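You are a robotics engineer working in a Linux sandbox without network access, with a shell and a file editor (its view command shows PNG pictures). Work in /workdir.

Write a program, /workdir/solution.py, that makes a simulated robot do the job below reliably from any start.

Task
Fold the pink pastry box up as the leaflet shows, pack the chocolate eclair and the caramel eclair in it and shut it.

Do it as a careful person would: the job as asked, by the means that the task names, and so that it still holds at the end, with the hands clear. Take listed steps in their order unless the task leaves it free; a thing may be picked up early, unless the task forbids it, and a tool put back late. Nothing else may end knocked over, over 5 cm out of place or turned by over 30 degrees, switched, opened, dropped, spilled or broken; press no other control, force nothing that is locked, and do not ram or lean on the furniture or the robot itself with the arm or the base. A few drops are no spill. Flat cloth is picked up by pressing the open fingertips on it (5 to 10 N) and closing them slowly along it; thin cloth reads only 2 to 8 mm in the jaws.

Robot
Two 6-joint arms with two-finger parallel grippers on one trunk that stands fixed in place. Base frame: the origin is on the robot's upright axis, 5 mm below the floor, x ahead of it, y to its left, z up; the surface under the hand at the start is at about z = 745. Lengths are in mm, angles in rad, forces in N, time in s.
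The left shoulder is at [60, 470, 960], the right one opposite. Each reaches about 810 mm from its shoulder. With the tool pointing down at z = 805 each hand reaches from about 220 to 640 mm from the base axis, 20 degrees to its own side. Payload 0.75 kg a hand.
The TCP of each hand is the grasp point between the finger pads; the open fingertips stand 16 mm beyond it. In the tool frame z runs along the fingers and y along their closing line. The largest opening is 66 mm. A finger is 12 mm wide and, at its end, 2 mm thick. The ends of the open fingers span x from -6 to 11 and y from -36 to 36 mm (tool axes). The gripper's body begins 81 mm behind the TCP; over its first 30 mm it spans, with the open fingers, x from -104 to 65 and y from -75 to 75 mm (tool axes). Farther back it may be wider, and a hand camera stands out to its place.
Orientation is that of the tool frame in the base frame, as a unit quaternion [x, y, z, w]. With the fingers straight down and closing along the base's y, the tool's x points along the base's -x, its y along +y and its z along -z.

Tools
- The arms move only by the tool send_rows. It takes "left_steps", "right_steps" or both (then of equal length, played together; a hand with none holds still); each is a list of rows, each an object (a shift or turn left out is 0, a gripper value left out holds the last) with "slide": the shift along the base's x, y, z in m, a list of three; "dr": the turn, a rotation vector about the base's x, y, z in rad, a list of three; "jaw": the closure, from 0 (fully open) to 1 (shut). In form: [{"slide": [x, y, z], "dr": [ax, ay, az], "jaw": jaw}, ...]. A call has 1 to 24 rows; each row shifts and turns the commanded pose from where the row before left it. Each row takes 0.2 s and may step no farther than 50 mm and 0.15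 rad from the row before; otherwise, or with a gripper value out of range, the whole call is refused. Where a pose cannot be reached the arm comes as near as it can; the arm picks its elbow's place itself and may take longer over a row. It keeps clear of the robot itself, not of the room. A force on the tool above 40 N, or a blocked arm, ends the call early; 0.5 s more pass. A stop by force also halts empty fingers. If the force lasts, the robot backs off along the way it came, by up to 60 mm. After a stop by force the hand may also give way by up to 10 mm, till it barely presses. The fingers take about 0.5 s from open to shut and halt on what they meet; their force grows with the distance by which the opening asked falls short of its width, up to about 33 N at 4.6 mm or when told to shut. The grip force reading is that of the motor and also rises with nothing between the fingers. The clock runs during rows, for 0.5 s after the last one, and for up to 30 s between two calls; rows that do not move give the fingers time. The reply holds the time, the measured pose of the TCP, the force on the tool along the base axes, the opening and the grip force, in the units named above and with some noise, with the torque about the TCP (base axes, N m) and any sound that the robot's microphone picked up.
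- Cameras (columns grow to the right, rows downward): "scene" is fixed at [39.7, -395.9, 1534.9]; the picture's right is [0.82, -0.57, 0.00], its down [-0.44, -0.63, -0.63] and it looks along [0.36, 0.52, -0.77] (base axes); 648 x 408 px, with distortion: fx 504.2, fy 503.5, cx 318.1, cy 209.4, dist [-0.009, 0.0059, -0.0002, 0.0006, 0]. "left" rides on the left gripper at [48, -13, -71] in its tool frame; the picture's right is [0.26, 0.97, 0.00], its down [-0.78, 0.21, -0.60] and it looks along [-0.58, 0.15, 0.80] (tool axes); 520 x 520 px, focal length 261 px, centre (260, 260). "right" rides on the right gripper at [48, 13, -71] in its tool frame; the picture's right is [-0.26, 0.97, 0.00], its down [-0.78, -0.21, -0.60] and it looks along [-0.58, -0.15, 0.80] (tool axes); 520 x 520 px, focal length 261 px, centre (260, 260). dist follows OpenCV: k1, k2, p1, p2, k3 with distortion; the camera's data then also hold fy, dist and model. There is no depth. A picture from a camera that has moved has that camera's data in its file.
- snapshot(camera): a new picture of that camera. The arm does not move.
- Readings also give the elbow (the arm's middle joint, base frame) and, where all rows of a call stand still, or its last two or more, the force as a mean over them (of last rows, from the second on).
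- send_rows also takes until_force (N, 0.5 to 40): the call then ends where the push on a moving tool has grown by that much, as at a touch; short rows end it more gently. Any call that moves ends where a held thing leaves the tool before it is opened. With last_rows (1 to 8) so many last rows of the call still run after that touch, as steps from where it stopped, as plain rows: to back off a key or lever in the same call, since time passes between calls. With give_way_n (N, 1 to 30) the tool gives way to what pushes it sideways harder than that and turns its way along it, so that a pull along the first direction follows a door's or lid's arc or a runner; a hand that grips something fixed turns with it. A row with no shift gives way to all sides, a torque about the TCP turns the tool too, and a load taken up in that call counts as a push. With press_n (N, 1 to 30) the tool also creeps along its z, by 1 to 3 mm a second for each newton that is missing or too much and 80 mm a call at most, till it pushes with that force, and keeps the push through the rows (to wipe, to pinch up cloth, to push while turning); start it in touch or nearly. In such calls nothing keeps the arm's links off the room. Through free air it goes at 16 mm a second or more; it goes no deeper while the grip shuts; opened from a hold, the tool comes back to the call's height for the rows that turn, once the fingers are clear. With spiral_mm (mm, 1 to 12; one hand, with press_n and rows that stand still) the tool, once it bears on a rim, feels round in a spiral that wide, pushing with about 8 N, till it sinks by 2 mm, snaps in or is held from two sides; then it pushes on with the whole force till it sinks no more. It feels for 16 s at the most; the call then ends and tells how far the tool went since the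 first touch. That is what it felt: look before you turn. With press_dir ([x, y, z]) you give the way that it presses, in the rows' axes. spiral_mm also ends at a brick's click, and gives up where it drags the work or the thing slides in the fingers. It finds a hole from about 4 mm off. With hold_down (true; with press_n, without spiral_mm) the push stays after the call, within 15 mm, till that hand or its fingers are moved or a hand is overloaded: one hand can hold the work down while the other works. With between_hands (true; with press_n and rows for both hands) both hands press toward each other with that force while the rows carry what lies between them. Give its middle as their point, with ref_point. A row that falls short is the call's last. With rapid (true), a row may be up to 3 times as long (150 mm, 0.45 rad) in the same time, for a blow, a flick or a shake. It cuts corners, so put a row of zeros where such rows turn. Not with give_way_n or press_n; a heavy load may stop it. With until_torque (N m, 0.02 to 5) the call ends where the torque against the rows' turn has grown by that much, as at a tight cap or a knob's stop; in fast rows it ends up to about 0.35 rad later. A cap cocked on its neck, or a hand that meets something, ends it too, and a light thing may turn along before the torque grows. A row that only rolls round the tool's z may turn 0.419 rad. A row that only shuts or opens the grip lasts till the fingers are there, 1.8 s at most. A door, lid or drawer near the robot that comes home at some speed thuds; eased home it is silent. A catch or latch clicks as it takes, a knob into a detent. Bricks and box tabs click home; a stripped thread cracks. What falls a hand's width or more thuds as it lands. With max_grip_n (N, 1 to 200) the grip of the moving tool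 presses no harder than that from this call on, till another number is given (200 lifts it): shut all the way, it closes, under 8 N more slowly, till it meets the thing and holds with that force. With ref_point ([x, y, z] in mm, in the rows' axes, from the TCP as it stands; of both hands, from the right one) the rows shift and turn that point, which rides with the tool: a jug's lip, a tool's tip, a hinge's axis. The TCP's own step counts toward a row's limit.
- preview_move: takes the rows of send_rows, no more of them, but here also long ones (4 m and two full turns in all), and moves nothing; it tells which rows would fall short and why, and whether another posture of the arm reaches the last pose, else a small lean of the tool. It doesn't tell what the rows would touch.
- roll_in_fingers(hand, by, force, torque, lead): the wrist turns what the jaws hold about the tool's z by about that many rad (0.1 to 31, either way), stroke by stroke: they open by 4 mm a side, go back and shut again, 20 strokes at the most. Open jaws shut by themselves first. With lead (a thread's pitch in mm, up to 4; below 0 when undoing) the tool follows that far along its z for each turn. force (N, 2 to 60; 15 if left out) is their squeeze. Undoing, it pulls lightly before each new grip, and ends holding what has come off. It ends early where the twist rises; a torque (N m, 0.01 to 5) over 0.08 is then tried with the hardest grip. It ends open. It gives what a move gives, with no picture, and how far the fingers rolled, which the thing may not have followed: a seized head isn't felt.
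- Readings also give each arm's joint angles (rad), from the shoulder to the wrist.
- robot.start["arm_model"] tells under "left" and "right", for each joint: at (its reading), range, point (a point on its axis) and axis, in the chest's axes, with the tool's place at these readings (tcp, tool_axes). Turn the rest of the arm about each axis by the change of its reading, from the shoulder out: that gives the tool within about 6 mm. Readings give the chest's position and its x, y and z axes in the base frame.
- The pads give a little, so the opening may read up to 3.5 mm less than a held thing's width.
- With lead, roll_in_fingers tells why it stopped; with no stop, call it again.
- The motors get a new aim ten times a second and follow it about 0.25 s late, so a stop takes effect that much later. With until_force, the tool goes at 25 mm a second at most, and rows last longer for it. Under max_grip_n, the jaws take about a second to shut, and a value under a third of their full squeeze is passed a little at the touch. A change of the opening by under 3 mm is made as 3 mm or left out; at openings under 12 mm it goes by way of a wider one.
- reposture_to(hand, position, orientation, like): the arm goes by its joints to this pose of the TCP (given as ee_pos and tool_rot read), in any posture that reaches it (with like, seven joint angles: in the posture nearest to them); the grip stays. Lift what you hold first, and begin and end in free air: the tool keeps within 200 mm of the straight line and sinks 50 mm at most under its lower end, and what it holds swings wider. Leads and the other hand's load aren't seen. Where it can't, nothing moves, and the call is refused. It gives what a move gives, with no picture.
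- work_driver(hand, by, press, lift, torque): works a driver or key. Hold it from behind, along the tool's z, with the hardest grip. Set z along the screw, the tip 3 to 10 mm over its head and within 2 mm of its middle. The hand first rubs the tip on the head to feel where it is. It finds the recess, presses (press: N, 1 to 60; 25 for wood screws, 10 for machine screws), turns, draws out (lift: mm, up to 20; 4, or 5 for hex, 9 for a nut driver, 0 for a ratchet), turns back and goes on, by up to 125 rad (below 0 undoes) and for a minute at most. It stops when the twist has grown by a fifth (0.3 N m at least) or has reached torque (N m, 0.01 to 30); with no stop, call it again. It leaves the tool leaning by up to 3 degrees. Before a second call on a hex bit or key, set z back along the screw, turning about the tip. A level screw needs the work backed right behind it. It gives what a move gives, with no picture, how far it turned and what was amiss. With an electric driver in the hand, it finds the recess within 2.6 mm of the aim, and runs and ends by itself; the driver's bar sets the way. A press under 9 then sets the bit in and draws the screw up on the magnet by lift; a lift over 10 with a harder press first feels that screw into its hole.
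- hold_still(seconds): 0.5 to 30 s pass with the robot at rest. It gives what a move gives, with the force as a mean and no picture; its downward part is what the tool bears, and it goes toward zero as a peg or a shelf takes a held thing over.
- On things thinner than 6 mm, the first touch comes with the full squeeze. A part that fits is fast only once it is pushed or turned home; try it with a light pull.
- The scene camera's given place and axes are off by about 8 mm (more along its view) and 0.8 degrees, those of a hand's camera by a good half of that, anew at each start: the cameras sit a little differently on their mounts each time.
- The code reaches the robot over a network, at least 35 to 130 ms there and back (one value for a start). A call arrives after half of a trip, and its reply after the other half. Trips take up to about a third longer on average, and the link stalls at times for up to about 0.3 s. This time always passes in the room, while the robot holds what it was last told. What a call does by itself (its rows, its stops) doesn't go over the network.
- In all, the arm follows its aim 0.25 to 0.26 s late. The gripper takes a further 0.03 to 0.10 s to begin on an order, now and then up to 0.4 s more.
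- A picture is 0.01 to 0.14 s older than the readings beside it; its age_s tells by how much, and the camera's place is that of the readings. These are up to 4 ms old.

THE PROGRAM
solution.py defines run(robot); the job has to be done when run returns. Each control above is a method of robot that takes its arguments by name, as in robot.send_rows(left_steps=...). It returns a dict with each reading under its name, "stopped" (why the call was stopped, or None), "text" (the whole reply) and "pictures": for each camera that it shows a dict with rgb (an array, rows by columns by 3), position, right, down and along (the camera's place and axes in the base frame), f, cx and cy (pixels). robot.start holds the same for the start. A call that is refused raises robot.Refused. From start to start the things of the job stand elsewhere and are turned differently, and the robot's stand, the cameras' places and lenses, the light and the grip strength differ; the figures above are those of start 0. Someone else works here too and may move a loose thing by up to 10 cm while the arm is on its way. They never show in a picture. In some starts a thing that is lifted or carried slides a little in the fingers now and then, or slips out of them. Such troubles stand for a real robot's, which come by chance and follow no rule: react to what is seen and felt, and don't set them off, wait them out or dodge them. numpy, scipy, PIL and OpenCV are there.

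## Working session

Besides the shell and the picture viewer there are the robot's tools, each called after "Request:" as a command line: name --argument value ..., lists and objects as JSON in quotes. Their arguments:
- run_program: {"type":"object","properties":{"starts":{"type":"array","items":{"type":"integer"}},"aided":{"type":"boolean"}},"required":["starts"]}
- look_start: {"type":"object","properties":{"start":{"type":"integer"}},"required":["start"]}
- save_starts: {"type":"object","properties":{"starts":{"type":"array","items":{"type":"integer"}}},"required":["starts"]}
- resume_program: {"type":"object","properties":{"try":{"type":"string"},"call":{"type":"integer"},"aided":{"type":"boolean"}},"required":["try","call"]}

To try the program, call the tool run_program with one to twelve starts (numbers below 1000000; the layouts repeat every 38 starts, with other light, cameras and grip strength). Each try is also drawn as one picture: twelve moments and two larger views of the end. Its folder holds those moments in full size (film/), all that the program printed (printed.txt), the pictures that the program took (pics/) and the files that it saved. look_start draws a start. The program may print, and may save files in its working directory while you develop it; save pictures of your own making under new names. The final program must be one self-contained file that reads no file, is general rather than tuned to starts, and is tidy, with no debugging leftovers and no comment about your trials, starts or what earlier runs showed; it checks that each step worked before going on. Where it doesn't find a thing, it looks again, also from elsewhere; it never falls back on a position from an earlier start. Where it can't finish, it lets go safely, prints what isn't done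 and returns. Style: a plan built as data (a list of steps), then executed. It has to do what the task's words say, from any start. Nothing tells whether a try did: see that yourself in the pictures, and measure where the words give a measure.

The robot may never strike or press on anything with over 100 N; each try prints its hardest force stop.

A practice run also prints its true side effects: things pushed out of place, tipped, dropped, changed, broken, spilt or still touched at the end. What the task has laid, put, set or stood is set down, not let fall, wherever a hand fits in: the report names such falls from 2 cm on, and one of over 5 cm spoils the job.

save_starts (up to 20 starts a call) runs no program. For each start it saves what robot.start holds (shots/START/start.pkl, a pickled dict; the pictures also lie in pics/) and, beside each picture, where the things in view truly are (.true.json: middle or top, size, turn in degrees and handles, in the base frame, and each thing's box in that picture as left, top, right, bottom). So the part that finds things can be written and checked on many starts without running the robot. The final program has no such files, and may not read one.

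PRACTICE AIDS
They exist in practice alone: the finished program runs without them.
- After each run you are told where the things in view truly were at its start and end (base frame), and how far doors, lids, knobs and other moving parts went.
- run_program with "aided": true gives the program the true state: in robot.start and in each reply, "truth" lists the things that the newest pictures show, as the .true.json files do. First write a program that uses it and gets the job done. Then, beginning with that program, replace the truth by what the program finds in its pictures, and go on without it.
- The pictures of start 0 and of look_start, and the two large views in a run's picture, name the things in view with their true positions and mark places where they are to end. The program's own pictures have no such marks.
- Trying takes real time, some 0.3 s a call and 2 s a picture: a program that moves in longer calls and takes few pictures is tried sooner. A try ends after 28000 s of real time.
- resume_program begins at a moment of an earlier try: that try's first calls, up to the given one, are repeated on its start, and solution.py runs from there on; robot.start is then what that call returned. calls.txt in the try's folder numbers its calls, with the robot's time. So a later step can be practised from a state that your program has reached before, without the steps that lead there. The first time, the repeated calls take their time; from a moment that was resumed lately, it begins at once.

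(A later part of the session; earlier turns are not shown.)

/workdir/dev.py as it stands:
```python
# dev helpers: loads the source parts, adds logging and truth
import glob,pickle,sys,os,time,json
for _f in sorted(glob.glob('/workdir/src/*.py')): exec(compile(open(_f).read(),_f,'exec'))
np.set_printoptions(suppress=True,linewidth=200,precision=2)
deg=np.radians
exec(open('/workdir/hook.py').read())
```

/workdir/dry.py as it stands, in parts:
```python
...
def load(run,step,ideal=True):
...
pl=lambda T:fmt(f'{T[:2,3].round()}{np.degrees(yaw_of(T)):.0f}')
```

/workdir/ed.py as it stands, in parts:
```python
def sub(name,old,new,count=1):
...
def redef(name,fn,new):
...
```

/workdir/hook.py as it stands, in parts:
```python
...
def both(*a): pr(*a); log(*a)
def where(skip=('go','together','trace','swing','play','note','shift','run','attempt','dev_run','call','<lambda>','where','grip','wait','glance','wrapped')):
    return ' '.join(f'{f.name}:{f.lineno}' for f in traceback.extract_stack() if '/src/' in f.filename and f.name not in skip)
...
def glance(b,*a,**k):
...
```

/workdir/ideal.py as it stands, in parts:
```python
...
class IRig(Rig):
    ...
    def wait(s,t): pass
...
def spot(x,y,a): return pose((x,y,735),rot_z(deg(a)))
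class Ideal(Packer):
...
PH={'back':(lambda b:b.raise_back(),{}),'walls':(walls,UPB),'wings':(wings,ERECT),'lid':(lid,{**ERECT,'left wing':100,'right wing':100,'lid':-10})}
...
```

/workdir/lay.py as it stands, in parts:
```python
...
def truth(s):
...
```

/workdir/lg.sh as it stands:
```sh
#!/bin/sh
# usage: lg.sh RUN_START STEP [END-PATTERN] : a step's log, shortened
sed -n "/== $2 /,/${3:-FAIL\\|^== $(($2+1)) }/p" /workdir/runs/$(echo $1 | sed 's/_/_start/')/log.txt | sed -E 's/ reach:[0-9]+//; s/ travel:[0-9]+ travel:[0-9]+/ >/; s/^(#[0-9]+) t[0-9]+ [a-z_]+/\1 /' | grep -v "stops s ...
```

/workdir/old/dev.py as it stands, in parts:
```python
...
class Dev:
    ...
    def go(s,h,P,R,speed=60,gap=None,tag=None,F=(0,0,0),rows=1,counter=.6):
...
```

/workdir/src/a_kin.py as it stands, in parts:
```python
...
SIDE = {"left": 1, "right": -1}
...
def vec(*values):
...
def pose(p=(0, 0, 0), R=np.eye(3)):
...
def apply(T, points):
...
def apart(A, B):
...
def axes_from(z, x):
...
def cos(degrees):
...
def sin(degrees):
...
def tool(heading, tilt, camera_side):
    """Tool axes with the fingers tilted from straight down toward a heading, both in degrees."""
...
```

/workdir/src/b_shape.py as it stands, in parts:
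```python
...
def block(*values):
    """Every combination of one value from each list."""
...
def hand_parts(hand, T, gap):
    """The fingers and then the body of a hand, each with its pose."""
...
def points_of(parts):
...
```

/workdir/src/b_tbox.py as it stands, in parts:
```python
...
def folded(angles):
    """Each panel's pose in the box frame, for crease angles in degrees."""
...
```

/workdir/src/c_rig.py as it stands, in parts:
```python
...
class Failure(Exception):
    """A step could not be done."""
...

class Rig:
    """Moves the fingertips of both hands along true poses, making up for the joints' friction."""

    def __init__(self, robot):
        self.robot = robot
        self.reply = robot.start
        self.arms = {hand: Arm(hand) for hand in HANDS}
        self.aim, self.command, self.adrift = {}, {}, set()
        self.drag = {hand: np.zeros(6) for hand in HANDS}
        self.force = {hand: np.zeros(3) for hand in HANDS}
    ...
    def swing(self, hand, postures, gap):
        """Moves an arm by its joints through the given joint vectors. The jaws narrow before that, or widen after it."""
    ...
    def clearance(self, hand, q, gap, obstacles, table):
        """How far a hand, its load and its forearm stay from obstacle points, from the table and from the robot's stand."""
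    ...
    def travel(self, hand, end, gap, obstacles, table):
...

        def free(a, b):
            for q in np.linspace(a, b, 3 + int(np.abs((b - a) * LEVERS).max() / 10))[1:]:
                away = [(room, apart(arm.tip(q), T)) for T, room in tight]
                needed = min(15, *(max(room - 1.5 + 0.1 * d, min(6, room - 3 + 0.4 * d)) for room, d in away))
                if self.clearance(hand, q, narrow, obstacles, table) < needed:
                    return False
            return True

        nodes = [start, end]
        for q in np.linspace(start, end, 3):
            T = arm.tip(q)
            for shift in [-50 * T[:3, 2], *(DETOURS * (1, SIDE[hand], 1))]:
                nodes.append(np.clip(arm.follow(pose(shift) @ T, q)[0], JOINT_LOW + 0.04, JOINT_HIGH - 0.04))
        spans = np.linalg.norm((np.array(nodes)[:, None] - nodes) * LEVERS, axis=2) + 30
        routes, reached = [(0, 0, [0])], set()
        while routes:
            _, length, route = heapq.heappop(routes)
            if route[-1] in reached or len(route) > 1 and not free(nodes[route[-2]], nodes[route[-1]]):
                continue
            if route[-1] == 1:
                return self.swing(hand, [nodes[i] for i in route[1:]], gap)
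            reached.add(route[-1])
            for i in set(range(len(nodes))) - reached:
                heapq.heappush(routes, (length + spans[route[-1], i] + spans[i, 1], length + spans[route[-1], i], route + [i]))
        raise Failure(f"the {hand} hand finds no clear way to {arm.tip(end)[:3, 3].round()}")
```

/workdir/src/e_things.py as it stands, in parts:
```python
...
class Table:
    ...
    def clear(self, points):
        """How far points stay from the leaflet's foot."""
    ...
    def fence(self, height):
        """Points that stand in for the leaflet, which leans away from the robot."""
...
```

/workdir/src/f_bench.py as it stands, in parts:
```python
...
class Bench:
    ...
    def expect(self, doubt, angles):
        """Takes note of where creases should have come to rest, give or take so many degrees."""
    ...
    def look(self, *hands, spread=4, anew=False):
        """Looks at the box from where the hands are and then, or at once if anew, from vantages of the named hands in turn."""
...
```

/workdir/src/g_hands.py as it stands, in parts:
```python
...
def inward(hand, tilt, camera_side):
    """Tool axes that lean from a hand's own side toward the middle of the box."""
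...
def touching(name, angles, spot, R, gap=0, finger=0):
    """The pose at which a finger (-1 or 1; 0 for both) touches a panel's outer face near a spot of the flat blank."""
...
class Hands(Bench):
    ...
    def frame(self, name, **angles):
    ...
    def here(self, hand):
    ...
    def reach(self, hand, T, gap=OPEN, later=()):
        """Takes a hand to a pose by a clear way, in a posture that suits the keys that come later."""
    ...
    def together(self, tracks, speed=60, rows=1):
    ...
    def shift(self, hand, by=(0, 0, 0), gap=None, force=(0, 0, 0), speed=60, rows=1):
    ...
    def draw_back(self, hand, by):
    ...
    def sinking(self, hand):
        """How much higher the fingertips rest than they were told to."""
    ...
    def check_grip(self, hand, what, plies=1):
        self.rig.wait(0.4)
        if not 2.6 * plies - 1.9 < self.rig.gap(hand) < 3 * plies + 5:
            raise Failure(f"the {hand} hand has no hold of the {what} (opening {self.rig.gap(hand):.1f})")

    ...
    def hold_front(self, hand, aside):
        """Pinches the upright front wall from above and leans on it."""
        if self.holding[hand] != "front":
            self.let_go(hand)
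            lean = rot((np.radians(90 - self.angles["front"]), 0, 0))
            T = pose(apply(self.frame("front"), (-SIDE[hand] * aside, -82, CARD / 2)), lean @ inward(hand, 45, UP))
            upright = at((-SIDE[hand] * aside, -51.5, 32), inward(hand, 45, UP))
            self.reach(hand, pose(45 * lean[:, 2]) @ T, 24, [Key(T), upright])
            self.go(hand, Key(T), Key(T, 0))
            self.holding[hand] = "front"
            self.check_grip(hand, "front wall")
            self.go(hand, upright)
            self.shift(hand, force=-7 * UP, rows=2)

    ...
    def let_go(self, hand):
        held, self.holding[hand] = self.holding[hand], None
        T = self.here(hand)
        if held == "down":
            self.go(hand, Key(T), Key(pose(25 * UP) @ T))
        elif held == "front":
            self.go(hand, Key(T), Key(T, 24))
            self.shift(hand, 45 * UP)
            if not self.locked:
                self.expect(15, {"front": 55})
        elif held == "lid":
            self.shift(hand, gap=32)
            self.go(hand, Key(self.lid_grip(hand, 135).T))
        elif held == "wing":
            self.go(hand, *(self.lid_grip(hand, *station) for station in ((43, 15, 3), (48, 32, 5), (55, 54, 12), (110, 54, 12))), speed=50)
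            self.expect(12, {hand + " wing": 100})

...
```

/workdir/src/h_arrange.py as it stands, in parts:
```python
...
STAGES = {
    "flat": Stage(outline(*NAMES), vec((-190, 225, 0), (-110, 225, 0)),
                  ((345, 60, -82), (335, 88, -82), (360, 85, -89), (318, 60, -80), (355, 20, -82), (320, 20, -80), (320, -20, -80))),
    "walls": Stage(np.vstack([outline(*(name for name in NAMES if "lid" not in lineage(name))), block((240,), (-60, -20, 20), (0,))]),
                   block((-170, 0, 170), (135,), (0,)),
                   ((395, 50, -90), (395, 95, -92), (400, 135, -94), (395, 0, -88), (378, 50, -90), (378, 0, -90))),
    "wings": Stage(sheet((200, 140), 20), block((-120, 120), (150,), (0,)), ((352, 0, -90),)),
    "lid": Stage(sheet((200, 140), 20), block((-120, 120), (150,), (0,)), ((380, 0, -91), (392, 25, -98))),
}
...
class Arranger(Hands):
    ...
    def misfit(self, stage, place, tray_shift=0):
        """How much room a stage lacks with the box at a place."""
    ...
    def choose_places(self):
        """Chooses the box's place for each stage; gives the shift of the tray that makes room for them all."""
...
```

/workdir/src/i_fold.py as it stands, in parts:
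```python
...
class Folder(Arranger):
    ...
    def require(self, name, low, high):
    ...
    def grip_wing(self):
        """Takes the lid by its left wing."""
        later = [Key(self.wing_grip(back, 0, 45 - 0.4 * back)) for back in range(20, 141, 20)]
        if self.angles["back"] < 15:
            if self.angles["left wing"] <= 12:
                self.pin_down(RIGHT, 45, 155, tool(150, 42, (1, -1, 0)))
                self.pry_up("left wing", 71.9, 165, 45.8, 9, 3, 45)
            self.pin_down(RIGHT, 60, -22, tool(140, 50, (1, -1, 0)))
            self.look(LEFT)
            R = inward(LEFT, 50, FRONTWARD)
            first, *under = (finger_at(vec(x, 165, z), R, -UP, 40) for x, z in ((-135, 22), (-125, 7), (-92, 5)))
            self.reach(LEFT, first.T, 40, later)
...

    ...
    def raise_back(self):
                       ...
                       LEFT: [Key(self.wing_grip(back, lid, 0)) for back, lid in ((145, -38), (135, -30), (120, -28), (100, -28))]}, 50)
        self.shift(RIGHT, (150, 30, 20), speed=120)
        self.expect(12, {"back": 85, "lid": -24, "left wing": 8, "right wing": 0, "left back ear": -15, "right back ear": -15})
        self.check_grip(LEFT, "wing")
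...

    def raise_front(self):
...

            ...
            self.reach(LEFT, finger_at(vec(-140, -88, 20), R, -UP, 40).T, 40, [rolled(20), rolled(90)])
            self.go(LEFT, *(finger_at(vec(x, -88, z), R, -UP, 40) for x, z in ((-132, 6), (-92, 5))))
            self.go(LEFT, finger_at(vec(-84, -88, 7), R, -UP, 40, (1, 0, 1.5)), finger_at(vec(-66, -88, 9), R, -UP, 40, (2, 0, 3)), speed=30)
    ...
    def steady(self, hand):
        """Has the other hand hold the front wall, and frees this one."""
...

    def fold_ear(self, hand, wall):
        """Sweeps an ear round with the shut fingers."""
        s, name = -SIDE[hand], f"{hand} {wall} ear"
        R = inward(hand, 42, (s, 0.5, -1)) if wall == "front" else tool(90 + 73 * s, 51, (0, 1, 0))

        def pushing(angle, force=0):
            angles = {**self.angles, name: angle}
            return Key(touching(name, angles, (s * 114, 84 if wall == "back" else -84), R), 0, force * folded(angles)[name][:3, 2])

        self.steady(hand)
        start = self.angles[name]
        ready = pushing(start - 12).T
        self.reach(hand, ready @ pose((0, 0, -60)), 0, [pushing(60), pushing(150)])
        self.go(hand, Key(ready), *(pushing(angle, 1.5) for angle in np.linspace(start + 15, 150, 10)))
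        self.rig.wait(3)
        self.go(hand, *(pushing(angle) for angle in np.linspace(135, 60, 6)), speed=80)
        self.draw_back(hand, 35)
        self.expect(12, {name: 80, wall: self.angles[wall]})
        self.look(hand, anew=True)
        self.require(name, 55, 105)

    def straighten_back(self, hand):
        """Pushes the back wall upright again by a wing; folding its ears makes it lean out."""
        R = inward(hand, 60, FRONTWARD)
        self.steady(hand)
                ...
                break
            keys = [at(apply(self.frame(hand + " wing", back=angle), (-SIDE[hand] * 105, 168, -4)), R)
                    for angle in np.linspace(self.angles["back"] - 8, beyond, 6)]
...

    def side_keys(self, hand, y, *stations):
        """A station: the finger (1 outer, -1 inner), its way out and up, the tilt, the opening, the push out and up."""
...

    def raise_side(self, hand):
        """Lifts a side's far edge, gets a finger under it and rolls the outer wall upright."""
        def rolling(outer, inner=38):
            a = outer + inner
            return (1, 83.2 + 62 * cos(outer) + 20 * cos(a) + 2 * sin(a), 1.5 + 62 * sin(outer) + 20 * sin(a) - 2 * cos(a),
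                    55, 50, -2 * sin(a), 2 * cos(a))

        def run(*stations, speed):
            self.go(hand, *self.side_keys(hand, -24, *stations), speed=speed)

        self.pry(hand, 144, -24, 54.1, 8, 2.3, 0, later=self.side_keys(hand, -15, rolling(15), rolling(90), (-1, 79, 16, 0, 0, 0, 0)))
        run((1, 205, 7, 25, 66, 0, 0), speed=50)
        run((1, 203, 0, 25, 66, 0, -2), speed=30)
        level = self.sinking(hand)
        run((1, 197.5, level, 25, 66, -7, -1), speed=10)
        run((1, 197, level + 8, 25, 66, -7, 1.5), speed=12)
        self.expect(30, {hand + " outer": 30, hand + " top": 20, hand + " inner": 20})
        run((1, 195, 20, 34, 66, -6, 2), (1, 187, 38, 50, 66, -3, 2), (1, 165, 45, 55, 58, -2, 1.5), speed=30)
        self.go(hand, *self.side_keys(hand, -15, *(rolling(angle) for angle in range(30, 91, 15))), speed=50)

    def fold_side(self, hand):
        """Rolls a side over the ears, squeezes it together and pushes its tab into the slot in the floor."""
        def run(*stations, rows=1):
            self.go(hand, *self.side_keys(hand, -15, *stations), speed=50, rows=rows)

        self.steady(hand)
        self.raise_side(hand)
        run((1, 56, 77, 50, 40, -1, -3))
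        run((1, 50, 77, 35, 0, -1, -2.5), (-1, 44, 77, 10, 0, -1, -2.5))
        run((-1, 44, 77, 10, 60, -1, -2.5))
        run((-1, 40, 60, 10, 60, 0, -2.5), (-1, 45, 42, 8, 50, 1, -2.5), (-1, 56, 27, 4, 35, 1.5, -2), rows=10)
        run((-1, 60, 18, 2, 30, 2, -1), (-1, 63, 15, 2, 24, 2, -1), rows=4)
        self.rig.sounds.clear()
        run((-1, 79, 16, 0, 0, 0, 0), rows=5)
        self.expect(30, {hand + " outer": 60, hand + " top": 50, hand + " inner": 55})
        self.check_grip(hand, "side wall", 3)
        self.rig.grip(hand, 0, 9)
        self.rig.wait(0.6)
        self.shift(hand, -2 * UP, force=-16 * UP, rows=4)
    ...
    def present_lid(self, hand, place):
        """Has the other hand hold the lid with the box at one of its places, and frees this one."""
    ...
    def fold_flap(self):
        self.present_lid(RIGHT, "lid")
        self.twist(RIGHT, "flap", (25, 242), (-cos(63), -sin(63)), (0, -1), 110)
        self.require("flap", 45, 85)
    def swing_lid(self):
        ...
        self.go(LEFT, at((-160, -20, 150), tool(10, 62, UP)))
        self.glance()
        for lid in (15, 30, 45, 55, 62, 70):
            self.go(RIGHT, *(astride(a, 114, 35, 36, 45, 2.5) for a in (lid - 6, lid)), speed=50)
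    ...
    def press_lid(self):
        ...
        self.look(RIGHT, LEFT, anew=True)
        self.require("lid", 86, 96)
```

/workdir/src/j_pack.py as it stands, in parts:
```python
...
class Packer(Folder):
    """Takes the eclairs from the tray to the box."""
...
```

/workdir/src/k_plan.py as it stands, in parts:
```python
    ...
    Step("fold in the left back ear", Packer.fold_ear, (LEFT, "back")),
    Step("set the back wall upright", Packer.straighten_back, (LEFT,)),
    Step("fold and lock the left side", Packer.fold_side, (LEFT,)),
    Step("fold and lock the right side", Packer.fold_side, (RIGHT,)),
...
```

```bash
cd /workdir && sed -n '/^class Table/,$p' src/e_things.py; cat arr.py; cat src/j_pack.py
```

```text
class Table:
    """A map of the table top. Only edges in its plane fall on the same cells in all views; they bound the free part."""

    CORNER = vec(120, -700)

    def __init__(self, views, height, covered):
        ground = block(np.arange(0, 720, CELL), np.arange(0, 1400, CELL), (0,)).reshape(180, 350, 3) + (*self.CORNER, height)
        slopes, pink = [], 0
        for view in views:
            pixels, ray = view.pixels(ground), ground - view.T[:3, 3]
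            sharp = (sample(view.hidden, pixels, 1, 0) == 0) & ((ray**2).sum(2) < -6 * ray[..., 2] * view.focal[0])
            shade = np.where(sharp, np.log(sample(view.light, pixels) + 20), np.nan)
            slopes.append(np.dstack(np.gradient(shade)))
            pink = pink + (sample(view.magenta, pixels) > 35)
        slope = np.ma.median(np.ma.masked_invalid(slopes), 0)
        crisp = np.linalg.norm(slope.filled(0) - cv2.GaussianBlur(slope.filled(0), (0, 0), 2), axis=2)
        away = self.distances(np.vstack(covered))
        own = away < 20
        edges = cv2.dilate((((crisp > 0.028) | slope.mask[..., 0]) & ~own).astype(np.uint8), np.ones((3, 3)))
        _, labels, sizes, _ = cv2.connectedComponentsWithStats(edges)
        edges *= (sizes[:, 2:4].max(1) * CELL > 60)[labels]
        free = away < 8
        for points in covered:
            sight_lines = np.linspace(self.cells(points.mean(0)), self.cells(ground), 80, dtype=np.float32)
            free |= sample(edges, sight_lines, 0, 0).max(0) == 0
        free = distance_transform_edt(distance_transform_edt(free) < 10) <= 10
        leaflet = ~free & (distance_transform_edt((pink < 2) | (away < 40)) * CELL < 90) & (ground[..., 0] > 380)
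        self.inland = (distance_transform_edt(free) - distance_transform_edt(~free)) * CELL
        self.room = (distance_transform_edt(~leaflet) - distance_transform_edt(leaflet)) * CELL

    def cells(self, points):
        return (points[..., :2] - self.CORNER)[..., ::-1] / CELL

    def distances(self, points):
        """Each cell's distance from the nearest of the points."""
        empty = np.ones((180, 350), bool)
        columns, rows = np.clip(self.cells(points).round().astype(int), 0, (349, 179)).T
        empty[rows, columns] = False
        return distance_transform_edt(empty) * CELL

    def inside(self, points):
        """How far points lie inside the free part of the table."""
        return sample(self.inland, self.cells(points), -99)

    def clear(self, points):
        """How far points stay from the leaflet's foot."""
        return sample(self.room, self.cells(points), 99)

    def fence(self, height):
        """Points that stand in for the leaflet, which leans away from the robot."""
        foot = np.argwhere((self.room < 0) & (self.room > -1.5 * CELL))[::5] * CELL + self.CORNER
        return np.vstack([np.c_[foot + (0.4 * up, 0), np.full(len(foot), height + up)] for up in range(0, 280, 30)])
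import os; os.environ['OPENBLAS_NUM_THREADS']='1'
from ideal import *
from lay import truth
def fake_table(T):
    t=Table.__new__(Table); ground=block(np.arange(0,720,CELL),np.arange(0,1400,CELL),(0,)).reshape(180,350,3)+(*t.CORNER,735)
    free=ground[...,0]>200; leaflet=np.zeros_like(free)
    for k,v in T.items():
        if 'leaflet' in k:
            p=np.abs(apply(inv(pose(v['centre'],rot_z(deg(v['yaw'])))),ground)[...,:2]); leaflet=(p<vec(*v['size'][:2])/2+6).all(-1)
    leaflet[-1,-1]=True; free&=~leaflet; e=distance_transform_edt
    t.inland=(e(free)-e(~free))*CELL; t.room=(e(~leaflet)-e(leaflet))*CELL; return t
pl=lambda T:fmt(f'{T[:2,3].round()}{np.degrees(yaw_of(T)):.0f}')
class A(Ideal):
    def look_at_tray(s): s.eclairs={k:s.tray@T for k,T in s.rel.items()}
    def glance(s,*a): s.trail.append(pl(s.place)); return True
def make(s):
    T=truth(s); P=lambda v,z:pose((*v['centre'][:2],z),rot_z(deg(v['yaw'])))
    b=A(P(T['pink pastry box'],735),{},False); b.table=fake_table(T); b.trail=[]
    b.eclairs={k:P(T[k+' eclair'],751) for k in KINDS if k+' eclair' in T}
    b.tray=P(T['white eclair tray'],735) if 'white eclair tray' in T else pose((*np.mean([e[:2,3] for e in b.eclairs.values()],0),735),b.eclairs['caramel'][:3,:3])
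    b.rel={k:inv(b.tray)@e for k,e in b.eclairs.items()}; return b,T
if __name__=='__main__':
  for s in map(int,sys.argv[1:]):
    b,T=make(s); o=[s,any('leaflet' in k for k in T),pl(b.place),'tray',pl(b.tray)]; t=time.time()
    try:
        b.make_room(); o+=['by',b.tray_moved[:2].round(),*map(pl,b.places.values())]; b.slide_blank()
    except Failure as e: o+=[e,[f'{f.name}:{f.lineno}' for f in traceback.extract_tb(e.__traceback__)][1:-1]]
    pr(*o,'|',*b.trail,b.rig.warn or '',round(time.time()-t)); sys.stdout.flush()


# ---------------------------------------------------------------- packing

GENTLE = 4
GRIPS = [pose((0, 0, 9 - ECLAIR[2] / 2), rot_y(np.radians(tilt)) @ axes_from(-UP, (1, 0, 0))) for tilt in (12, 22, 0)]
Berth = namedtuple("Berth", "y lean above")
Berth.__doc__ = "Where an eclair lies across the floor, by how many degrees the hand leans away from the lid, and the height of release."
BERTHS = {"chocolate": Berth(25, 20, 5), "caramel": Berth(-13, 0, 4)}


def laid(kind):
    y, lean, above = BERTHS[kind]
    return pose((0, y, CARD + ECLAIR[2] / 2 + above), rot((np.radians(lean), 0, 0)))


class Packer(Folder):
    """Takes the eclairs from the tray to the box."""

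    def choose_grip(self, kind, place):
        """The fingertips' pose round an eclair and the same in the eclair's frame, with the box at a place; or None."""
        box = box_points(place, self.angles)
        for T in sorted((slid(self.eclairs[kind], 0, 0, turn) for turn in (0, np.pi)), key=lambda T: T[:3, 0] @ (T[:3, 3] - shoulder(RIGHT))):
            for grip in GRIPS:
                picks = [pose(up * UP) @ T @ grip for up in (0, 35, 70)]
                lays = [place @ laid(kind) @ pose(up * UP) @ grip for up in (0, 70)]
                if (all(self.can_reach(RIGHT, P, OPEN) for P in picks + lays)
                        and all(distance_to(hand_parts(RIGHT, P, OPEN), box).min() > 15 for P in picks)):
                    return picks[0], grip
        return None

    def place_box_for(self, kind):
        """Has the box stand where the hand gets round the eclair and into the box; best where that holds for both."""
        shifts = sorted(block(range(-40, 41, 20), range(-20, 141, 20)), key=np.linalg.norm)
        places = [self.place] + [slid(self.places["wings"], x, y, 0) for x, y in shifts]
        for kinds in (list(self.eclairs), [kind]):
            for place in places:
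                if (place is self.place or self.misfit(STAGES["wings"], place) < 8) and all(self.choose_grip(k, place) for k in kinds):
                    return self.bring(place)
        raise Failure(f"the {kind} eclair is out of reach")

    def hover(self, kind):
        """Brings the open hand over an eclair, until a look from there shows it where it was expected; gives the grip."""
        for _ in range(6):
            if kind not in self.eclairs:
                self.eclairs[kind] = self.locate_eclair(kind)
            choice = self.choose_grip(kind, self.place)
            if self.holding[LEFT] or not choice:
                self.place_box_for(kind)
                continue
            self.travel(RIGHT, pose(60 * UP) @ choice[0], OPEN, [self.place @ laid(kind) @ pose(70 * UP) @ choice[1]])
            before, grip = choice[0] @ inv(choice[1]), choice[1]
            found = self.eclairs[kind] = find_eclair(self.view(RIGHT, hide_box=True), kind, before, 50)
            if found is None:
                del self.eclairs[kind]
            elif apart(found, before) < 8 and found[:3, 0] @ before[:3, 0] > 0.99:
                return grip
        raise Failure(f"the {kind} eclair cannot be made out")

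    def check_load(self, kind):
        if not 22 < self.rig.gap(RIGHT) < 42:
            self.rig.loads[RIGHT] = []
            raise Failure(f"the {kind} eclair is not in the fingers")

    def pick_up(self, kind):
        grip = self.hover(kind)
        T = self.eclairs.pop(kind) @ grip
        self.rig.trace({RIGHT: [Key(pose(35 * UP) @ T, 56), Key(T)]}, 50)
        self.rig.grip(RIGHT, 0, GENTLE)
        self.rig.wait(0.6)
        self.rig.loads[RIGHT] = [Solid(apply(inv(grip), block(*np.outer(ECLAIR, (-0.5, 0.5)))))]
        self.rig.trace({RIGHT: [Key(pose(40 * UP) @ T)]})
        return T, grip

    def release_at(self, T, up):
        """Lowers what the right hand holds to a pose, opens a little and leaves by the same way."""
        self.rig.trace({RIGHT: [Key(pose(20 * up) @ T)]}, 50)
        self.rig.trace({RIGHT: [Key(T)]}, 25)
        self.rig.grip(RIGHT, self.rig.gap(RIGHT) + 6, GENTLE)
        self.rig.loads[RIGHT] = []
        self.rig.wait(0.6)
        self.rig.trace({RIGHT: [Key(pose(70 * up) @ T)]}, 50)

    def pack(self, kind):
        source, grip = self.pick_up(kind)
        try:
            self.check_load(kind)
            self.reach(RIGHT, laid(kind) @ pose(70 * UP) @ grip, 0)
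            before = self.place
            self.look(LEFT)
            if apart(self.place, before) > 8:
                self.reach(RIGHT, laid(kind) @ pose(70 * UP) @ grip, 0)
            self.check_load(kind)
        except Failure:
            if self.rig.loads[RIGHT]:
                self.travel(RIGHT, pose(40 * UP) @ source, 0)
                self.release_at(source, UP)
            raise
        berth = self.place @ laid(kind)
        self.release_at(berth @ grip, berth[:3, 2])
        self.go(RIGHT, Key(pose((0, -15, 100)) @ grip))
        self.rig.grip(RIGHT, OPEN, 200)
        self.look(RIGHT, LEFT, spread=8)
        if apart(self.place @ laid(kind), berth) > 25 or not shows_eclair(self.view(RIGHT), berth):
            raise Failure(f"the {kind} eclair does not lie in the box")
        self.packed.add(kind)
```

```bash
cd /workdir && python - <<'E'
from ed import *
sub('i','''        self.shift(RIGHT, (150, 30, 20), speed=120)
''','''        self.go(RIGHT, at((100, 68, 52), tool(200, 55, FRONTWARD)), at((170, 68, 65), tool(180, 50, FRONTWARD)), speed=120)
''')
sub('i','((-132, 6), (-92, 5))','((-132, 9), (-110, 8), (-92, 6.5))')
sub('i','((-135, 22), (-125, 7), (-92, 5))','((-135, 22), (-125, 9), (-92, 7))')
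E
cat > sweep.py <<'E'
from dry import *
import traceback
rec={}
_p=IRig.play
def play(s,paths):
    w=[f'{f.name}:{f.lineno}' for f in traceback.extract_stack() if '/src/i_' in f.filename]
    if w and not any(f.name in('peer','stand_by') for f in traceback.extract_stack()):
        for h,p in paths.items():
            for q,g,_ in p:
                P=points_of(hand_parts(h,s.arms[h].tip(q),g)); P=P[P[:,2]<735+270]
                if not len(P): continue
                P[:,0]-=.4*(P[:,2]-735); P=apply(inv(b.place),P)
                for k in range(-8,9):
                    m=np.abs(P[:,0]-40*k)<=20
                    if m.any(): rec[40*k]=max(rec.get(40*k,(-99,)),(round(P[m,1].max()),h[0],w[-1]))
    _p(s,paths)
IRig.play=play
for n,p in(('back',(345,60,-82)),('walls',(395,50,-90)),('wings',(352,0,-90)),('lid',(378,0,-90))):
    rec.clear(); b=Ideal(spot(*p),PH[n][1],True)
    try: PH[n][0](b)
    except Failure as e: print(e)
    pr(n,*(f'{k}:{v[0]} {v[1]} {v[2]};' for k,v in sorted(rec.items()) if v[0]>60))
E
python sweep.py; python - <<'E'
from lay import truth
for s in range(38):
    for k,v in truth(s).items():
        if 'leaflet' in k and v['centre'][0]<720: print(s,[round(x) for x in v['centre'][:2]],round(v['yaw']),end='; ')
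E
```

```text
back -320:143 l grip_wing:58; -280:240 l grip_wing:58; -240:253 l grip_wing:58; -200:259 l grip_wing:64; -160:256 l grip_wing:64; -120:239 l pry:29; -80:236 l pry:29; -40:165 l pry:28; 40:163 r raise_back:94; 80:178 r raise_back:94; 120:182 r raise_back:97; 160:184 r raise_back:97; 200:185 r raise_back:97; 240:167 r raise_back:97; 280:150 r raise_back:97; 320:129 r raise_back:97;
walls -320:87 l straighten_back:179; -280:181 l straighten_back:179; -240:188 l straighten_back:179; -200:191 l straighten_back:179; -160:109 l straighten_back:179; -120:98 l straighten_back:179; 120:75 r fold_ear:161; 160:74 r fold_ear:161; 200:94 r fold_ear:161; 240:81 r fold_ear:161;
wings -240:82 l fold_wing:280; -200:87 l fold_wing:280; -160:95 l fold_wing:280; -120:96 l fold_wing:280; 40:61 r present_lid:268; 80:83 r present_lid:268; 120:118 r present_lid:268; 160:119 r present_lid:268; 200:119 r present_lid:268; 240:119 r present_lid:268; 280:75 r present_lid:268; 320:75 r present_lid:268;
lid -240:82 l present_lid:268; -200:87 l present_lid:268; -160:95 l present_lid:268; -120:96 l present_lid:268; 40:76 r swing_lid:298; 80:106 r swing_lid:298; 120:100 r swing_lid:298; 160:88 r swing_lid:298; 200:84 r swing_lid:298;
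1 [593, 432] -52; 33 [647, 289] -76; 
```

```bash
cd /workdir && python - <<'E'
from ed import *
sub('h','vec((-190, 225, 0), (-110, 225, 0)),','np.vstack([block((-280, -200, -120), (255,), (0,)), block((140, 210), (185,), (0,))]),')
sub('h','block((-170, 0, 170), (135,), (0,)),','vec((-270, 185, 0), (-200, 185, 0), (0, 135, 0), (170, 135, 0)),')
E
cat > t1.py <<'E'
from dry import *
from lay import truth
print([(s,[round(x) for x in v['centre'][:2]],round(v['yaw'])) for s in range(38) for k,v in truth(s).items() if 'leaflet' in k])
for d in sorted(glob.glob('runs/06[01]_*/step_03.pkl')):
    b=load(d.split('/')[1],3); by=b.choose_places(); f=b.table.fence(0); f=f[f[:,2]==0]
    pr(d.split('/')[1][9:],by[:2],*(f'{pl(T)}:{b.misfit(STAGES[n],T,by):.0f}' for n,T in b.places.items()),'foot',f[f[:,0].argmin(),:2] if len(f) else '')
E
python t1.py
```

```text
[(1, [593, 432], -52), (33, [647, 289], -76)]
0 [10 -20] [335 88]-82:0 [400 135]-94:0 [352 0]-90:0 [380 0]-91:0 foot [612 292]
1 [60 -110] [320 20]-80:0 [378 0]-90:29 [352 0]-90:0 [392 25]-98:0 foot [384 524]
15 [-50 -130] [318 60]-80:0 [378 0]-90:0 [352 0]-90:0 [380 0]-91:0 foot [536 392]
19 [40 -200] [318 60]-80:0 [378 50]-90:0 [352 0]-90:0 [380 0]-91:0 foot [532 500]
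20 [60 0] [345 60]-82:0 [395 50]-90:0 [352 0]-90:0 [380 0]-91:0 foot [448 -408]
28 [60 -120] [345 60]-82:0 [400 135]-94:0 [352 0]-90:20 [392 25]-98:5 foot [616 500]
3 [0 -170] [345 60]-82:0 [395 95]-92:0 [352 0]-90:0 [380 0]-91:0 foot [592 444]
30 [0 -160] [318 60]-80:49 [395 95]-92:0 [352 0]-90:0 [380 0]-91:0 foot [544 -52]
33 [70 -90] [320 -20]-80:0 [378 0]-90:71 [352 0]-90:0 [380 0]-91:0 foot [492 444]
37 [-40 -130] [345 60]-82:0 [395 95]-92:0 [352 0]-90:0 [380 0]-91:0 foot [688 224]
38 [10 -20] [335 88]-82:0 [400 135]-94:0 [352 0]-90:0 [380 0]-91:0 foot [612 292]
39 [50 -100] [320 20]-80:2 [378 0]-90:32 [352 0]-90:0 [392 25]-98:0 foot [384 524]
40 [-50 -70] [345 60]-82:0 [395 95]-92:0 [352 0]-90:0 [380 0]-91:0 foot [616 480]
41 [10 -160] [345 60]-82:0 [395 95]-92:0 [352 0]-90:0 [380 0]-91:0 foot [588 448]
53 [-50 -130] [318 60]-80:0 [378 0]-90:0 [352 0]-90:0 [380 0]-91:0 foot [536 392]
57 [50 -200] [318 60]-80:0 [378 50]-90:0 [352 0]-90:0 [380 0]-91:0 foot [528 508]
58 [50 0] [345 60]-82:0 [395 50]-90:0 [352 0]-90:0 [380 0]-91:0 foot [444 -400]
66 [50 -120] [335 88]-82:0 [400 135]-94:0 [352 0]-90:12 [392 25]-98:5 foot [620 484]
68 [60 -160] [318 60]-80:49 [395 95]-92:0 [352 0]-90:0 [380 0]-91:0 foot [544 -56]
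70 [60 -100] [318 60]-80:11 [395 95]-92:0 [352 0]-90:0 [380 0]-91:0 foot [540 -120]
71 [80 -90] [320 -20]-80:0 [378 0]-90:66 [352 0]-90:0 [380 0]-91:0 foot [492 448]
75 [-40 -150] [345 60]-82:0 [395 50]-90:0 [352 0]-90:0 [380 0]-91:0 foot [684 244]
```

```bash
cd /workdir && W=230 ./lg.sh 061_66 18 | tail -9;  W=230 ./lg.sh 061_66 19; grep -h "hold_lid.*check_grip" -B1 runs/061_*/log.txt | grep -o "hold_lid:[0-9]* | [lr][^g]*g[0-9.]*" | sed 's/|.*g/ /' | sort | awk '{a[$1]=a[$1]" "$2} END{for(k in a) print k,a[k]}'; python trk.py 061 17,18,19 lid
```

```text
#482 :278 twist:262 look:176 peer:72 > | r[18 -44 175] e[-0 -0.5 0] F[-5 4 -1] g65.7
look#485 fold_wing:278 twist:262 look:176 1s sh0.71 n208 moved[-0 -0]-0 err[3 3]-0
#486 :280 hold_lid:127 > | r[115 51 115] e[0.5 -0.3 0.2] F[-0 1 2] g47.7
#487 :280 hold_lid:128 | r[94 51 113] e[-0.7 -2 -0.8] F[2 -5 3] g47.7
#488 :280 hold_lid:130 | l[-49 65 111] e[-1.8 2.1 -1] F[-2 5 -4] g6.6 r[43 63 111] e[2.4 -0.6 -1] F[10 -8 5] g5.4 box[348 0 -90 0] d[-8 -1] lid=-14 rw=172
#489 :280 hold_lid:132 check_grip:81 |
#490 :280 hold_lid:133 | r[43 62 111] e[2.5 0.8 -1.1] F[0 6 -4] g5.4
#491 :281 |
== 19 fold the tuck flap call 492 t908 at [349 -8]-89
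== 19 fold the tuck flap call 492 t908 at [349 -8]-89
#493 :284 present_lid:269 let_go:150 | l[-46 62 111] e[0.7 -1.1 -0.7] F[3 4 -4] g6.6 r[109 40 116] e[-1.4 -1.8 0.7] F[-4 5 -5] g66.0 box[346 -2 -90 0] d[-6 -3] rw=101
#494 :284 present_lid:270 stand_by:97 > | r[203 -32 256] e[1.3 -1.1 -1.8] F[-2 2 -2] g66.0
#495 :284 present_lid:271 carry:157 | l[-46 61 111] e[0.9 -1.7 -0.8] F[2 3 -5] g6.6
#496 :284 present_lid:271 carry:159 | l[-44 59 111] e[2.5 -4 -1.2] F[-1 -8 3] g6.6 box[386 25 -94 0] d[1 -6]
#497 :284 present_lid:272 look:176 peer:72 > | r[24 -41 175] e[-1.7 -0.2 0.2] F[8 -3 -0] g66.0
look#500 fold_flap:284 present_lid:272 look:176 1s sh0.63 n181 moved[5 -2]4 err[4 3]-0
FAIL Failure('the right hand cannot reach [482 -32 958]') ['fold_flap:285', 'twist:254', 'reach:57', 'travel:60', 'posture:194']
hold_lid:130  3.0 3.4 3.4 3.5 3.5 3.8 3.8 4.8 4.8 5.2 5.2 5.3 5.3 5.3 5.4 5.4 5.4 5.4 5.4 5.9 5.9 6.3 6.6
hold_lid:119  1.7 1.8 1.8 1.8 1.9 1.9 2.1 2.2
38: |17| lid-23 lid-11 |18| |19|
39:
40:
41: |17| lid-23 lid-12 |18| |19|
53:
57: |17| lid-23 lid-12 |18| |19|
58:
66: |17| lid-22 lid-11 |18| lid-14 |19| FAIL lid-22 FAIL
68: |17| lid-23 lid-11 |18| |19|
70: |17| lid-22 lid-11 |18| lid-13 |19|
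71: |17| lid-24 lid-12 |18| |19|
75: |17| lid-25 lid-12 |18| |19| lid-14 lid-11
```

```bash
cd /workdir && python - <<'E'
from ed import *
sub('i','R = inward(hand, 60, FRONTWARD)','R = inward(hand, 60, -FRONTWARD)')
sub('i','(-SIDE[hand] * 105, 168, -4)','(-SIDE[hand] * 105, 168, -6)')
sub('h','vec((-270, 185, 0), (-200, 185, 0), (0, 135, 0), (170, 135, 0)),','block((-200, 0, 200), (135,), (0,)),')
sub('g','2.6 * plies - 1.9 <','(0.7, 2.4, 5.9)[plies - 1] <')
E
python sweep.py | grep walls; cat > t1.py <<'E'
from dry import *
for ang,off in((63,45),(63,25),(55,25),(48,25)):
  print(ang,off)
  for y in(0,25,50):
    o=''
    for yaw in(-98,-91,-86):
      for x in range(350,431,10):
        b=Ideal(spot(x,y,yaw),{**PH['lid'][1],'lid':-14},True)
        def key(a,gap=0): return Key(b.frame('flap',flap=a)@pose((25,242,1.5),axes_from((-cos(ang),-sin(ang),0),(0,-1,0))),gap)
        try:
            c='r'; b.reach(RIGHT,key(0).T@pose((0,0,-off)),30,[key(a) for a in np.linspace(0,110,5)]); c='t'; b.rig.jump=0; b.go(RIGHT,*(key(a) for a in np.linspace(0,110,13))); c='.' if b.rig.low[1]>5 else 's'
        except Failure: pass
        o+=c
      o+=' '
    print(y,o)
E
python t1.py; grep -n "def postures" -A32 src/a_kin.py
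```

```text
walls -320:89 l straighten_back:179; -280:106 l straighten_back:179; -240:135 l straighten_back:179; -200:140 l straighten_back:179; -160:129 l straighten_back:179; -120:99 l straighten_back:179; 120:75 r fold_ear:161; 160:74 r fold_ear:161; 200:94 r fold_ear:161; 240:81 r fold_ear:161;
63 45
0 sss....rr ss..rrrrr s.rrrrrrr 
25 sss..rrrr ssrrrrrrr rrrrrrrrr 
50 sssrrrrrr rrrrrrrrr rrrrrrrrr 
63 25
0 sss....rr ss..rrrrr s.rrrrrrr 
25 sss..rrrr ss.rrrrrr rrrrrrrrr 
50 sss.rrrrr rrrrrrrrr rrrrrrrrr 
55 25
0 ss....... s......rr .....rrrr 
25 ss....... s.....rrr ...rrrrrr 
50 ss.....rr s...rrrrr ..rrrrrrr 
48 25
0 s........ ......... t......rr 
25 s........ ........r ....ttrrr 
50 s........ .......rr ....rrrrr 
216:    def postures(self, tip, margin=0.04):
217-        """All joint readings that put the fingertips at a pose."""
218-        q = inverse(self.hand, inv(self.base) @ tip @ inv(TIP))
219-        if q is None or q[2] < STRAIGHTEST:
220-            return []
221-        both = [q - self.offsets, np.r_[q[:3], wrap(q[3] + np.pi), -q[4], wrap(q[5] + np.pi)] - self.offsets]
222-        return [q for q in both if (q > JOINT_LOW + margin).all() and (q < JOINT_HIGH - margin).all()]
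223-
224-    def follow(self, tip, last):
225-        """Joint readings close to the last ones for a pose. At limits and at a straight wrist the turn gives way."""
226-        target = inv(self.base) @ tip
227-        weights = vec(10, 10, 10, 50, 50, 50)
228-        steady = vec(0.1, 0.1, 0.1, 5, 0.1, 0.1)
229-        low, high = np.maximum(JOINT_LOW + 0.04, (-9, -9, STRAIGHTEST, -9, -9, -9)), JOINT_HIGH - 0.04
230-        q = last.copy()
231-        for _ in range(12):
232-            J = jacobian(self.hand, q + self.offsets) * weights[:, None]
233-            miss = difference(target, forward(self.hand, q + self.offsets) @ TIP)
234-            over = q - np.clip(q, low, high)
235-            wall = 1e6 * (over != 0)
236-            step = np.linalg.solve(J.T @ J + np.diag(steady**2 + wall), J.T @ (miss * weights) - steady**2 * (q - last) - wall * over)
237-            q += step / max(1, np.abs(step).max() / 0.25)
238-            if np.abs(step).max() < 1e-3:
239-                break
240-        return q, difference(tip, self.tip(q))
```

```bash
cd /workdir && python - <<'E'
from ed import *
sub('i','(-cos(63), -sin(63))','(-cos(53), -sin(53))')
sub('h','((380, 0, -91), (392, 25, -98))','((382, 0, -92), (388, 25, -97))')
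sub('g','(-SIDE[hand] * aside, -82, CARD / 2)','(-SIDE[hand] * aside, -88, CARD / 2)')
sub('g','(-SIDE[hand] * aside, -51.5, 32)','(-SIDE[hand] * aside, -51.5, 38)')
sub('g','self.reach(hand, pose(45 * lean[:, 2]) @ T, 24','self.reach(hand, pose(40 * lean[:, 2]) @ T, 24')
sub('g','''            self.shift(hand, 45 * UP)
''','''            self.shift(hand, 40 * UP)
''')
redef('i','fold_ear','''
    def fold_ear(self, hand, wall):
        """Sweeps an ear round with the shut fingers. A back wall that nothing holds yet leans out under the push."""
        s, name = -SIDE[hand], f"{hand} {wall} ear"
        R = inward(hand, 42, (s, 0.5, -1)) if wall == "front" else tool(90 + 73 * s, 51, (0, 1, 0))

        def pushing(angle, force=0):
            leaning = 68 if wall == "back" and not self.locked else self.angles[wall]
            angles = {name: angle, wall: np.interp(angle, (70, 140), (self.angles[wall], leaning))}
            return Key(touching(name, angles, (s * 114, 84 if wall == "back" else -84), R), 0, force * folded(angles)[name][:3, 2])

        self.steady(hand)
        start = self.angles[name]
        ready = pushing(start - 15).T
        self.reach(hand, ready @ pose((0, 0, -60)), 0, [pushing(60), pushing(155)])
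        self.expect(25, {name: 85})
        self.go(hand, Key(ready), *(pushing(angle, 1.5) for angle in np.linspace(start + 15, 155, 10)))
        self.rig.wait(3)
        self.go(hand, *(pushing(angle) for angle in np.linspace(135, 60, 6)), speed=80)
        self.draw_back(hand, 35)
        self.expect(12, {name: 85} if self.locked else {name: 85, wall: self.angles[wall]})
        self.look(hand, anew=True)
        self.require(name, 65, 110)
''')
redef('i','raise_side','''
    def raise_side(self, hand):
        """Gets a finger under a side's far edge, rolls the outer wall upright and bends the inner wall over into the box."""
        def rolling(outer, bend=38, out=20, off=2, force=2):
            a = outer + bend
            return (1, 83.2 + 62 * cos(outer) + out * cos(a) + off * sin(a), 1.5 + 62 * sin(outer) + out * sin(a) - off * cos(a),
                    55, 50, -force * sin(a), force * cos(a))

        def run(*stations, y=-15, speed=50):
            self.go(hand, *self.side_keys(hand, y, *stations), speed=speed)

        def enter(station):
            self.reach(hand, self.side_keys(hand, -15, station)[0].T, station[4], later)
            self.expect(30, {hand + " outer": 30, hand + " top": 40, hand + " inner": 20})

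        outer, bend = self.angles[hand + " outer"], self.angles[hand + " top"] + self.angles[hand + " inner"]
        later = self.side_keys(hand, -15, rolling(15), rolling(90), (-1, 79, 16, 0, 0, 0, 0))
        if outer > 30 and bend > 65:
            x, z = 93 + 48 * cos(outer), 42 * sin(outer) - 5
            enter((1, x + 35, z + 50, 35, OPEN, 0, 0))
            return run((1, x, z, 35, OPEN, 0, 0), (1, 92, 42, 35, OPEN, -2, 0), (1, 96, 44, 15, 62, -1, -1))
        if 62 * sin(outer) + 53 * sin(outer + bend) > 30:
            enter(rolling(outer, bend / 2, 85, 8, 0))
            run(rolling(outer, bend, 45, 12, 0), rolling(outer + 5, bend, 25))
        else:
            self.pry(hand, 144, -24, 54.1, 8, 2.3, 0, later=later)
            run((1, 205, 7, 25, OPEN, 0, 0), y=-24)
            run((1, 203, 0, 25, OPEN, 0, -2), y=-24, speed=30)
            level = self.sinking(hand)
            run((1, 197.5, level, 25, OPEN, -7, -1), y=-24, speed=10)
            run((1, 197, level + 8, 25, OPEN, -7, 1.5), y=-24, speed=12)
            self.expect(30, {hand + " outer": 30, hand + " top": 20, hand + " inner": 20})
            run((1, 195, 20, 34, OPEN, -6, 2), (1, 187, 38, 50, OPEN, -3, 2), (1, 165, 45, 55, 58, -2, 1.5), y=-24, speed=30)
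        run(*(rolling(angle) for angle in np.linspace(max(30, outer + 10), 90, 5)))
        run((1, 56, 77, 50, 40, -1, -3))
        run((1, 50, 77, 35, 0, -1, -2.5), (-1, 44, 77, 10, 0, -1, -2.5))
        run((-1, 44, 77, 10, 60, -1, -2.5))
''')
sub('i','''        self.raise_side(hand)
        run((1, 56, 77, 50, 40, -1, -3))
        run((1, 50, 77, 35, 0, -1, -2.5), (-1, 44, 77, 10, 0, -1, -2.5))
        run((-1, 44, 77, 10, 60, -1, -2.5))
''','''        for wall in ("back", "front"):
            if self.angles[f"{hand} {wall} ear"] < 76:
                self.fold_ear(hand, wall)
        self.straighten_back(hand)
        self.raise_side(hand)
''')
sub('k','''    Step("set the back wall upright", Packer.straighten_back, (LEFT,)),
''','''    Step("set the back wall upright", Packer.straighten_back, (LEFT,)),
''')
redef('i','swing_lid','''
    def astride(self, lid, flap, slant, gap, force=0, out=35):
        """The right hand's key with its front finger on the flap or, without a flap angle, with its rear finger on the lid."""
        R = axes_from((-cos(38), -sin(38) * cos(slant), sin(38) * sin(slant)), (-1, 0, 0))
        T = touching("lid", {}, (5, 167.5), R, gap, 1) if flap is None else touching("flap", {"flap": flap}, (5, 206.1 + out), R, gap, -1)
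        return Key(self.frame("lid", lid=lid) @ T, gap, -force * UP)

    def bend_flap_in(self):
        """Sets the right hand astride the lid's front corner. The left one steadies an upright lid meanwhile."""
        if self.angles["lid"] < 20 and not self.holding[LEFT]:
            self.present_lid(RIGHT, "lid")
        lid = self.angles["lid"]
        self.reach(RIGHT, self.astride(lid, 35, 5, 54, out=42).T, 54, [self.astride(a, 114, 36, 45) for a in (max(lid, 5), 64)])
        self.go(RIGHT, *(self.astride(lid, flap, slant, 54, force) for flap, slant, force in ((55, 5, 0), (70, 10, 2), (85, 18, 2.5), (100, 28, 2.5))), speed=40)
        if self.holding[LEFT]:
            held, lid = inv(self.frame("lid")) @ self.here(LEFT), 5
            self.together({RIGHT: [self.astride(a, 100, 28, 54, 2) for a in (-4, lid)], LEFT: [Key(self.frame("lid", lid=a) @ held) for a in (-4, lid)]}, 40)
            self.expect(8, {"lid": lid})
            self.let_go(LEFT)
            self.go(LEFT, at((-160, -20, 150), tool(10, 62, UP)))
        self.expect(8, {"lid": lid, "flap": 100})
        self.glance()

    def swing_lid(self):
        """Brings the lid down with the flap bent to pass inside the front wall; then the front finger lifts off and the rear one pushes on."""
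        if self.angles["lid"] < 60:
            self.bend_flap_in()
            for lid in np.linspace(self.angles["lid"], 64, 6)[1:]:
                self.go(RIGHT, *(self.astride(a, 114, 36, 45, 2.5) for a in (lid - 4, lid)), speed=50)
                self.expect(20, {"lid": 0.65 * lid, "flap": 75})
                if self.rig.lag(RIGHT) > 10:
                    raise Failure("the lid jams")
            self.go(RIGHT, *(self.astride(lid, None, *rest) for lid, *rest in ((68, 44, 46, 4), (73, 60, 48, 5), (79, 76, 52, 6), (88, 90, 56, 6))), speed=30)
            self.rig.wait(1)
            self.expect(10, {"lid": 86, "flap": 92} if self.rig.lag(RIGHT) < 12 else {"lid": 50, "flap": 75})
            self.shift(RIGHT, 50 * UP)
            self.look(LEFT, RIGHT)
        self.require("lid", 60, 102)
''')
sub('i','self.require("lid", 86, 96)','self.require("lid", 86, 102)')
sub('j','''            self.look(LEFT)
            if apart''','''            self.glance()
            if apart''')
sub('c','''        def free(a, b):
            for q in np.linspace(a, b, 3 + int(np.abs((b - a) * LEVERS).max() / 10))[1:]:
                away = [(room, apart(arm.tip(q), T)) for T, room in tight]
                needed = min(15, *(max(room - 1.5 + 0.1 * d, min(6, room - 3 + 0.4 * d)) for room, d in away))
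                if self.clearance(hand, q, narrow, obstacles, table) < needed:
                    return False
            return True
''','''        def free(a, b, slack):
            for q in np.linspace(a, b, 3 + int(np.abs((b - a) * LEVERS).max() / 10))[1:]:
                away = [(room, apart(arm.tip(q), T)) for T, room in tight]
                needed = min(15, *(max(room - 1.5 + 0.1 * d, min(6, room - 3 + 0.4 * d)) for room, d in away))
                if self.clearance(hand, q, narrow, obstacles, table) < needed - slack:
                    return False
            return True
''')
sub('c','''        routes, reached = [(0, 0, [0])], set()
        while routes:
            _, length, route = heapq.heappop(routes)
            if route[-1] in reached or len(route) > 1 and not free(nodes[route[-2]], nodes[route[-1]]):
                continue
            if route[-1] == 1:
                return self.swing(hand, [nodes[i] for i in route[1:]], gap)
            reached.add(route[-1])
            for i in set(range(len(nodes))) - reached:
                heapq.heappush(routes, (length + spans[route[-1], i] + spans[i, 1], length + spans[route[-1], i], route + [i]))
''','''        for slack in (0, 5, 11):
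            route = shortest_route(spans, lambda i, j: free(nodes[i], nodes[j], slack))
            if route:
                return self.swing(hand, [nodes[i] for i in route[1:]], gap)
''')
sub('c','''class Rig:
''','''def shortest_route(spans, passable):
    """The nodes along the shortest way from node 0 to node 1, or None."""
    routes, reached = [(0, 0, [0])], set()
    while routes:
        _, length, route = heapq.heappop(routes)
        if route[-1] in reached or len(route) > 1 and not passable(*route[-2:]):
            continue
        if route[-1] == 1:
            return route
        reached.add(route[-1])
        for i in set(range(len(spans))) - reached:
            heapq.heappush(routes, (length + spans[route[-1], i] + spans[i, 1], length + spans[route[-1], i], route + [i]))
    return None


class Rig:
''')
E
cat > mc.py <<'E'
# Monte Carlo of each stage's kinematic feasibility at its stations
from dry import *
import collections
cals=[load(d.split('/')[1],6).rig.arms for d in sorted(glob.glob('runs/061_*/step_06.pkl'))]
rng=np.random.default_rng(0); N=int(sys.argv[1])
for n in sys.argv[2:]:
    for st in STAGES[n.replace('back','flat')].stations:
        C=collections.Counter(); low=vec(99,99,99); J=[]
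        for i in range(N):
            b=Ideal(spot(*(vec(*st)+rng.uniform(-1,1,3)*(10,10,4))),PH[n][1],True); b.rig.arms=cals[i%len(cals)]; b.place[2,3]=rng.uniform(730,745)
            if n in('wings','lid'): b.locked=set(HANDS)
            try: PH[n][0](b)
            except Failure as e: C[' '.join([f'{f.name}:{f.lineno}' for f in traceback.extract_tb(e.__traceback__) if '/src/' in f.filename and f.name not in('go','together','travel')])+str(e)[3:9]]+=1
            low=np.minimum(low,b.rig.low); J.append(b.rig.jump)
        pr(n,st,low[1:].round(),np.median(J).round(2),dict(C)); sys.stdout.flush()
E
(python mc.py 8 back wings lid > a0.txt 2>&1 &); time python mc.py 6 walls; cat a0.txt
```

```text
walls (395, 50, -90) [54 8] 0.24 {}
walls (395, 95, -92) [49 13] 0.24 {}
walls (400, 135, -94) [43 9] 0.24 {}
walls (395, 0, -88) [37 15] 0.24 {}
walls (378, 50, -90) [33 9] 0.24 {}
walls (378, 0, -90) [35 11] 0.24 {}
back (345, 60, -82) [20 10] 0.22 {}
back (335, 88, -82) [17 11] 0.2 {}
back (360, 85, -89) [23 16] 0.19 {}
back (318, 60, -80) [5 10] 0.22 {}
back (355, 20, -82) [25 11] 0.23 {}
back (320, 20, -80) [11 18] 0.23 {}
back (320, -20, -80) [2 11] 0.24 {}
wings (352, 0, -90) [99 30] 0.2 {}
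lid (382, 0, -92) [26 35] 0.23 {}
lid (388, 25, -97) [19 35] 0.24 {}
real	0m28.253s
user	0m28.053s
sys	0m0.047s
```

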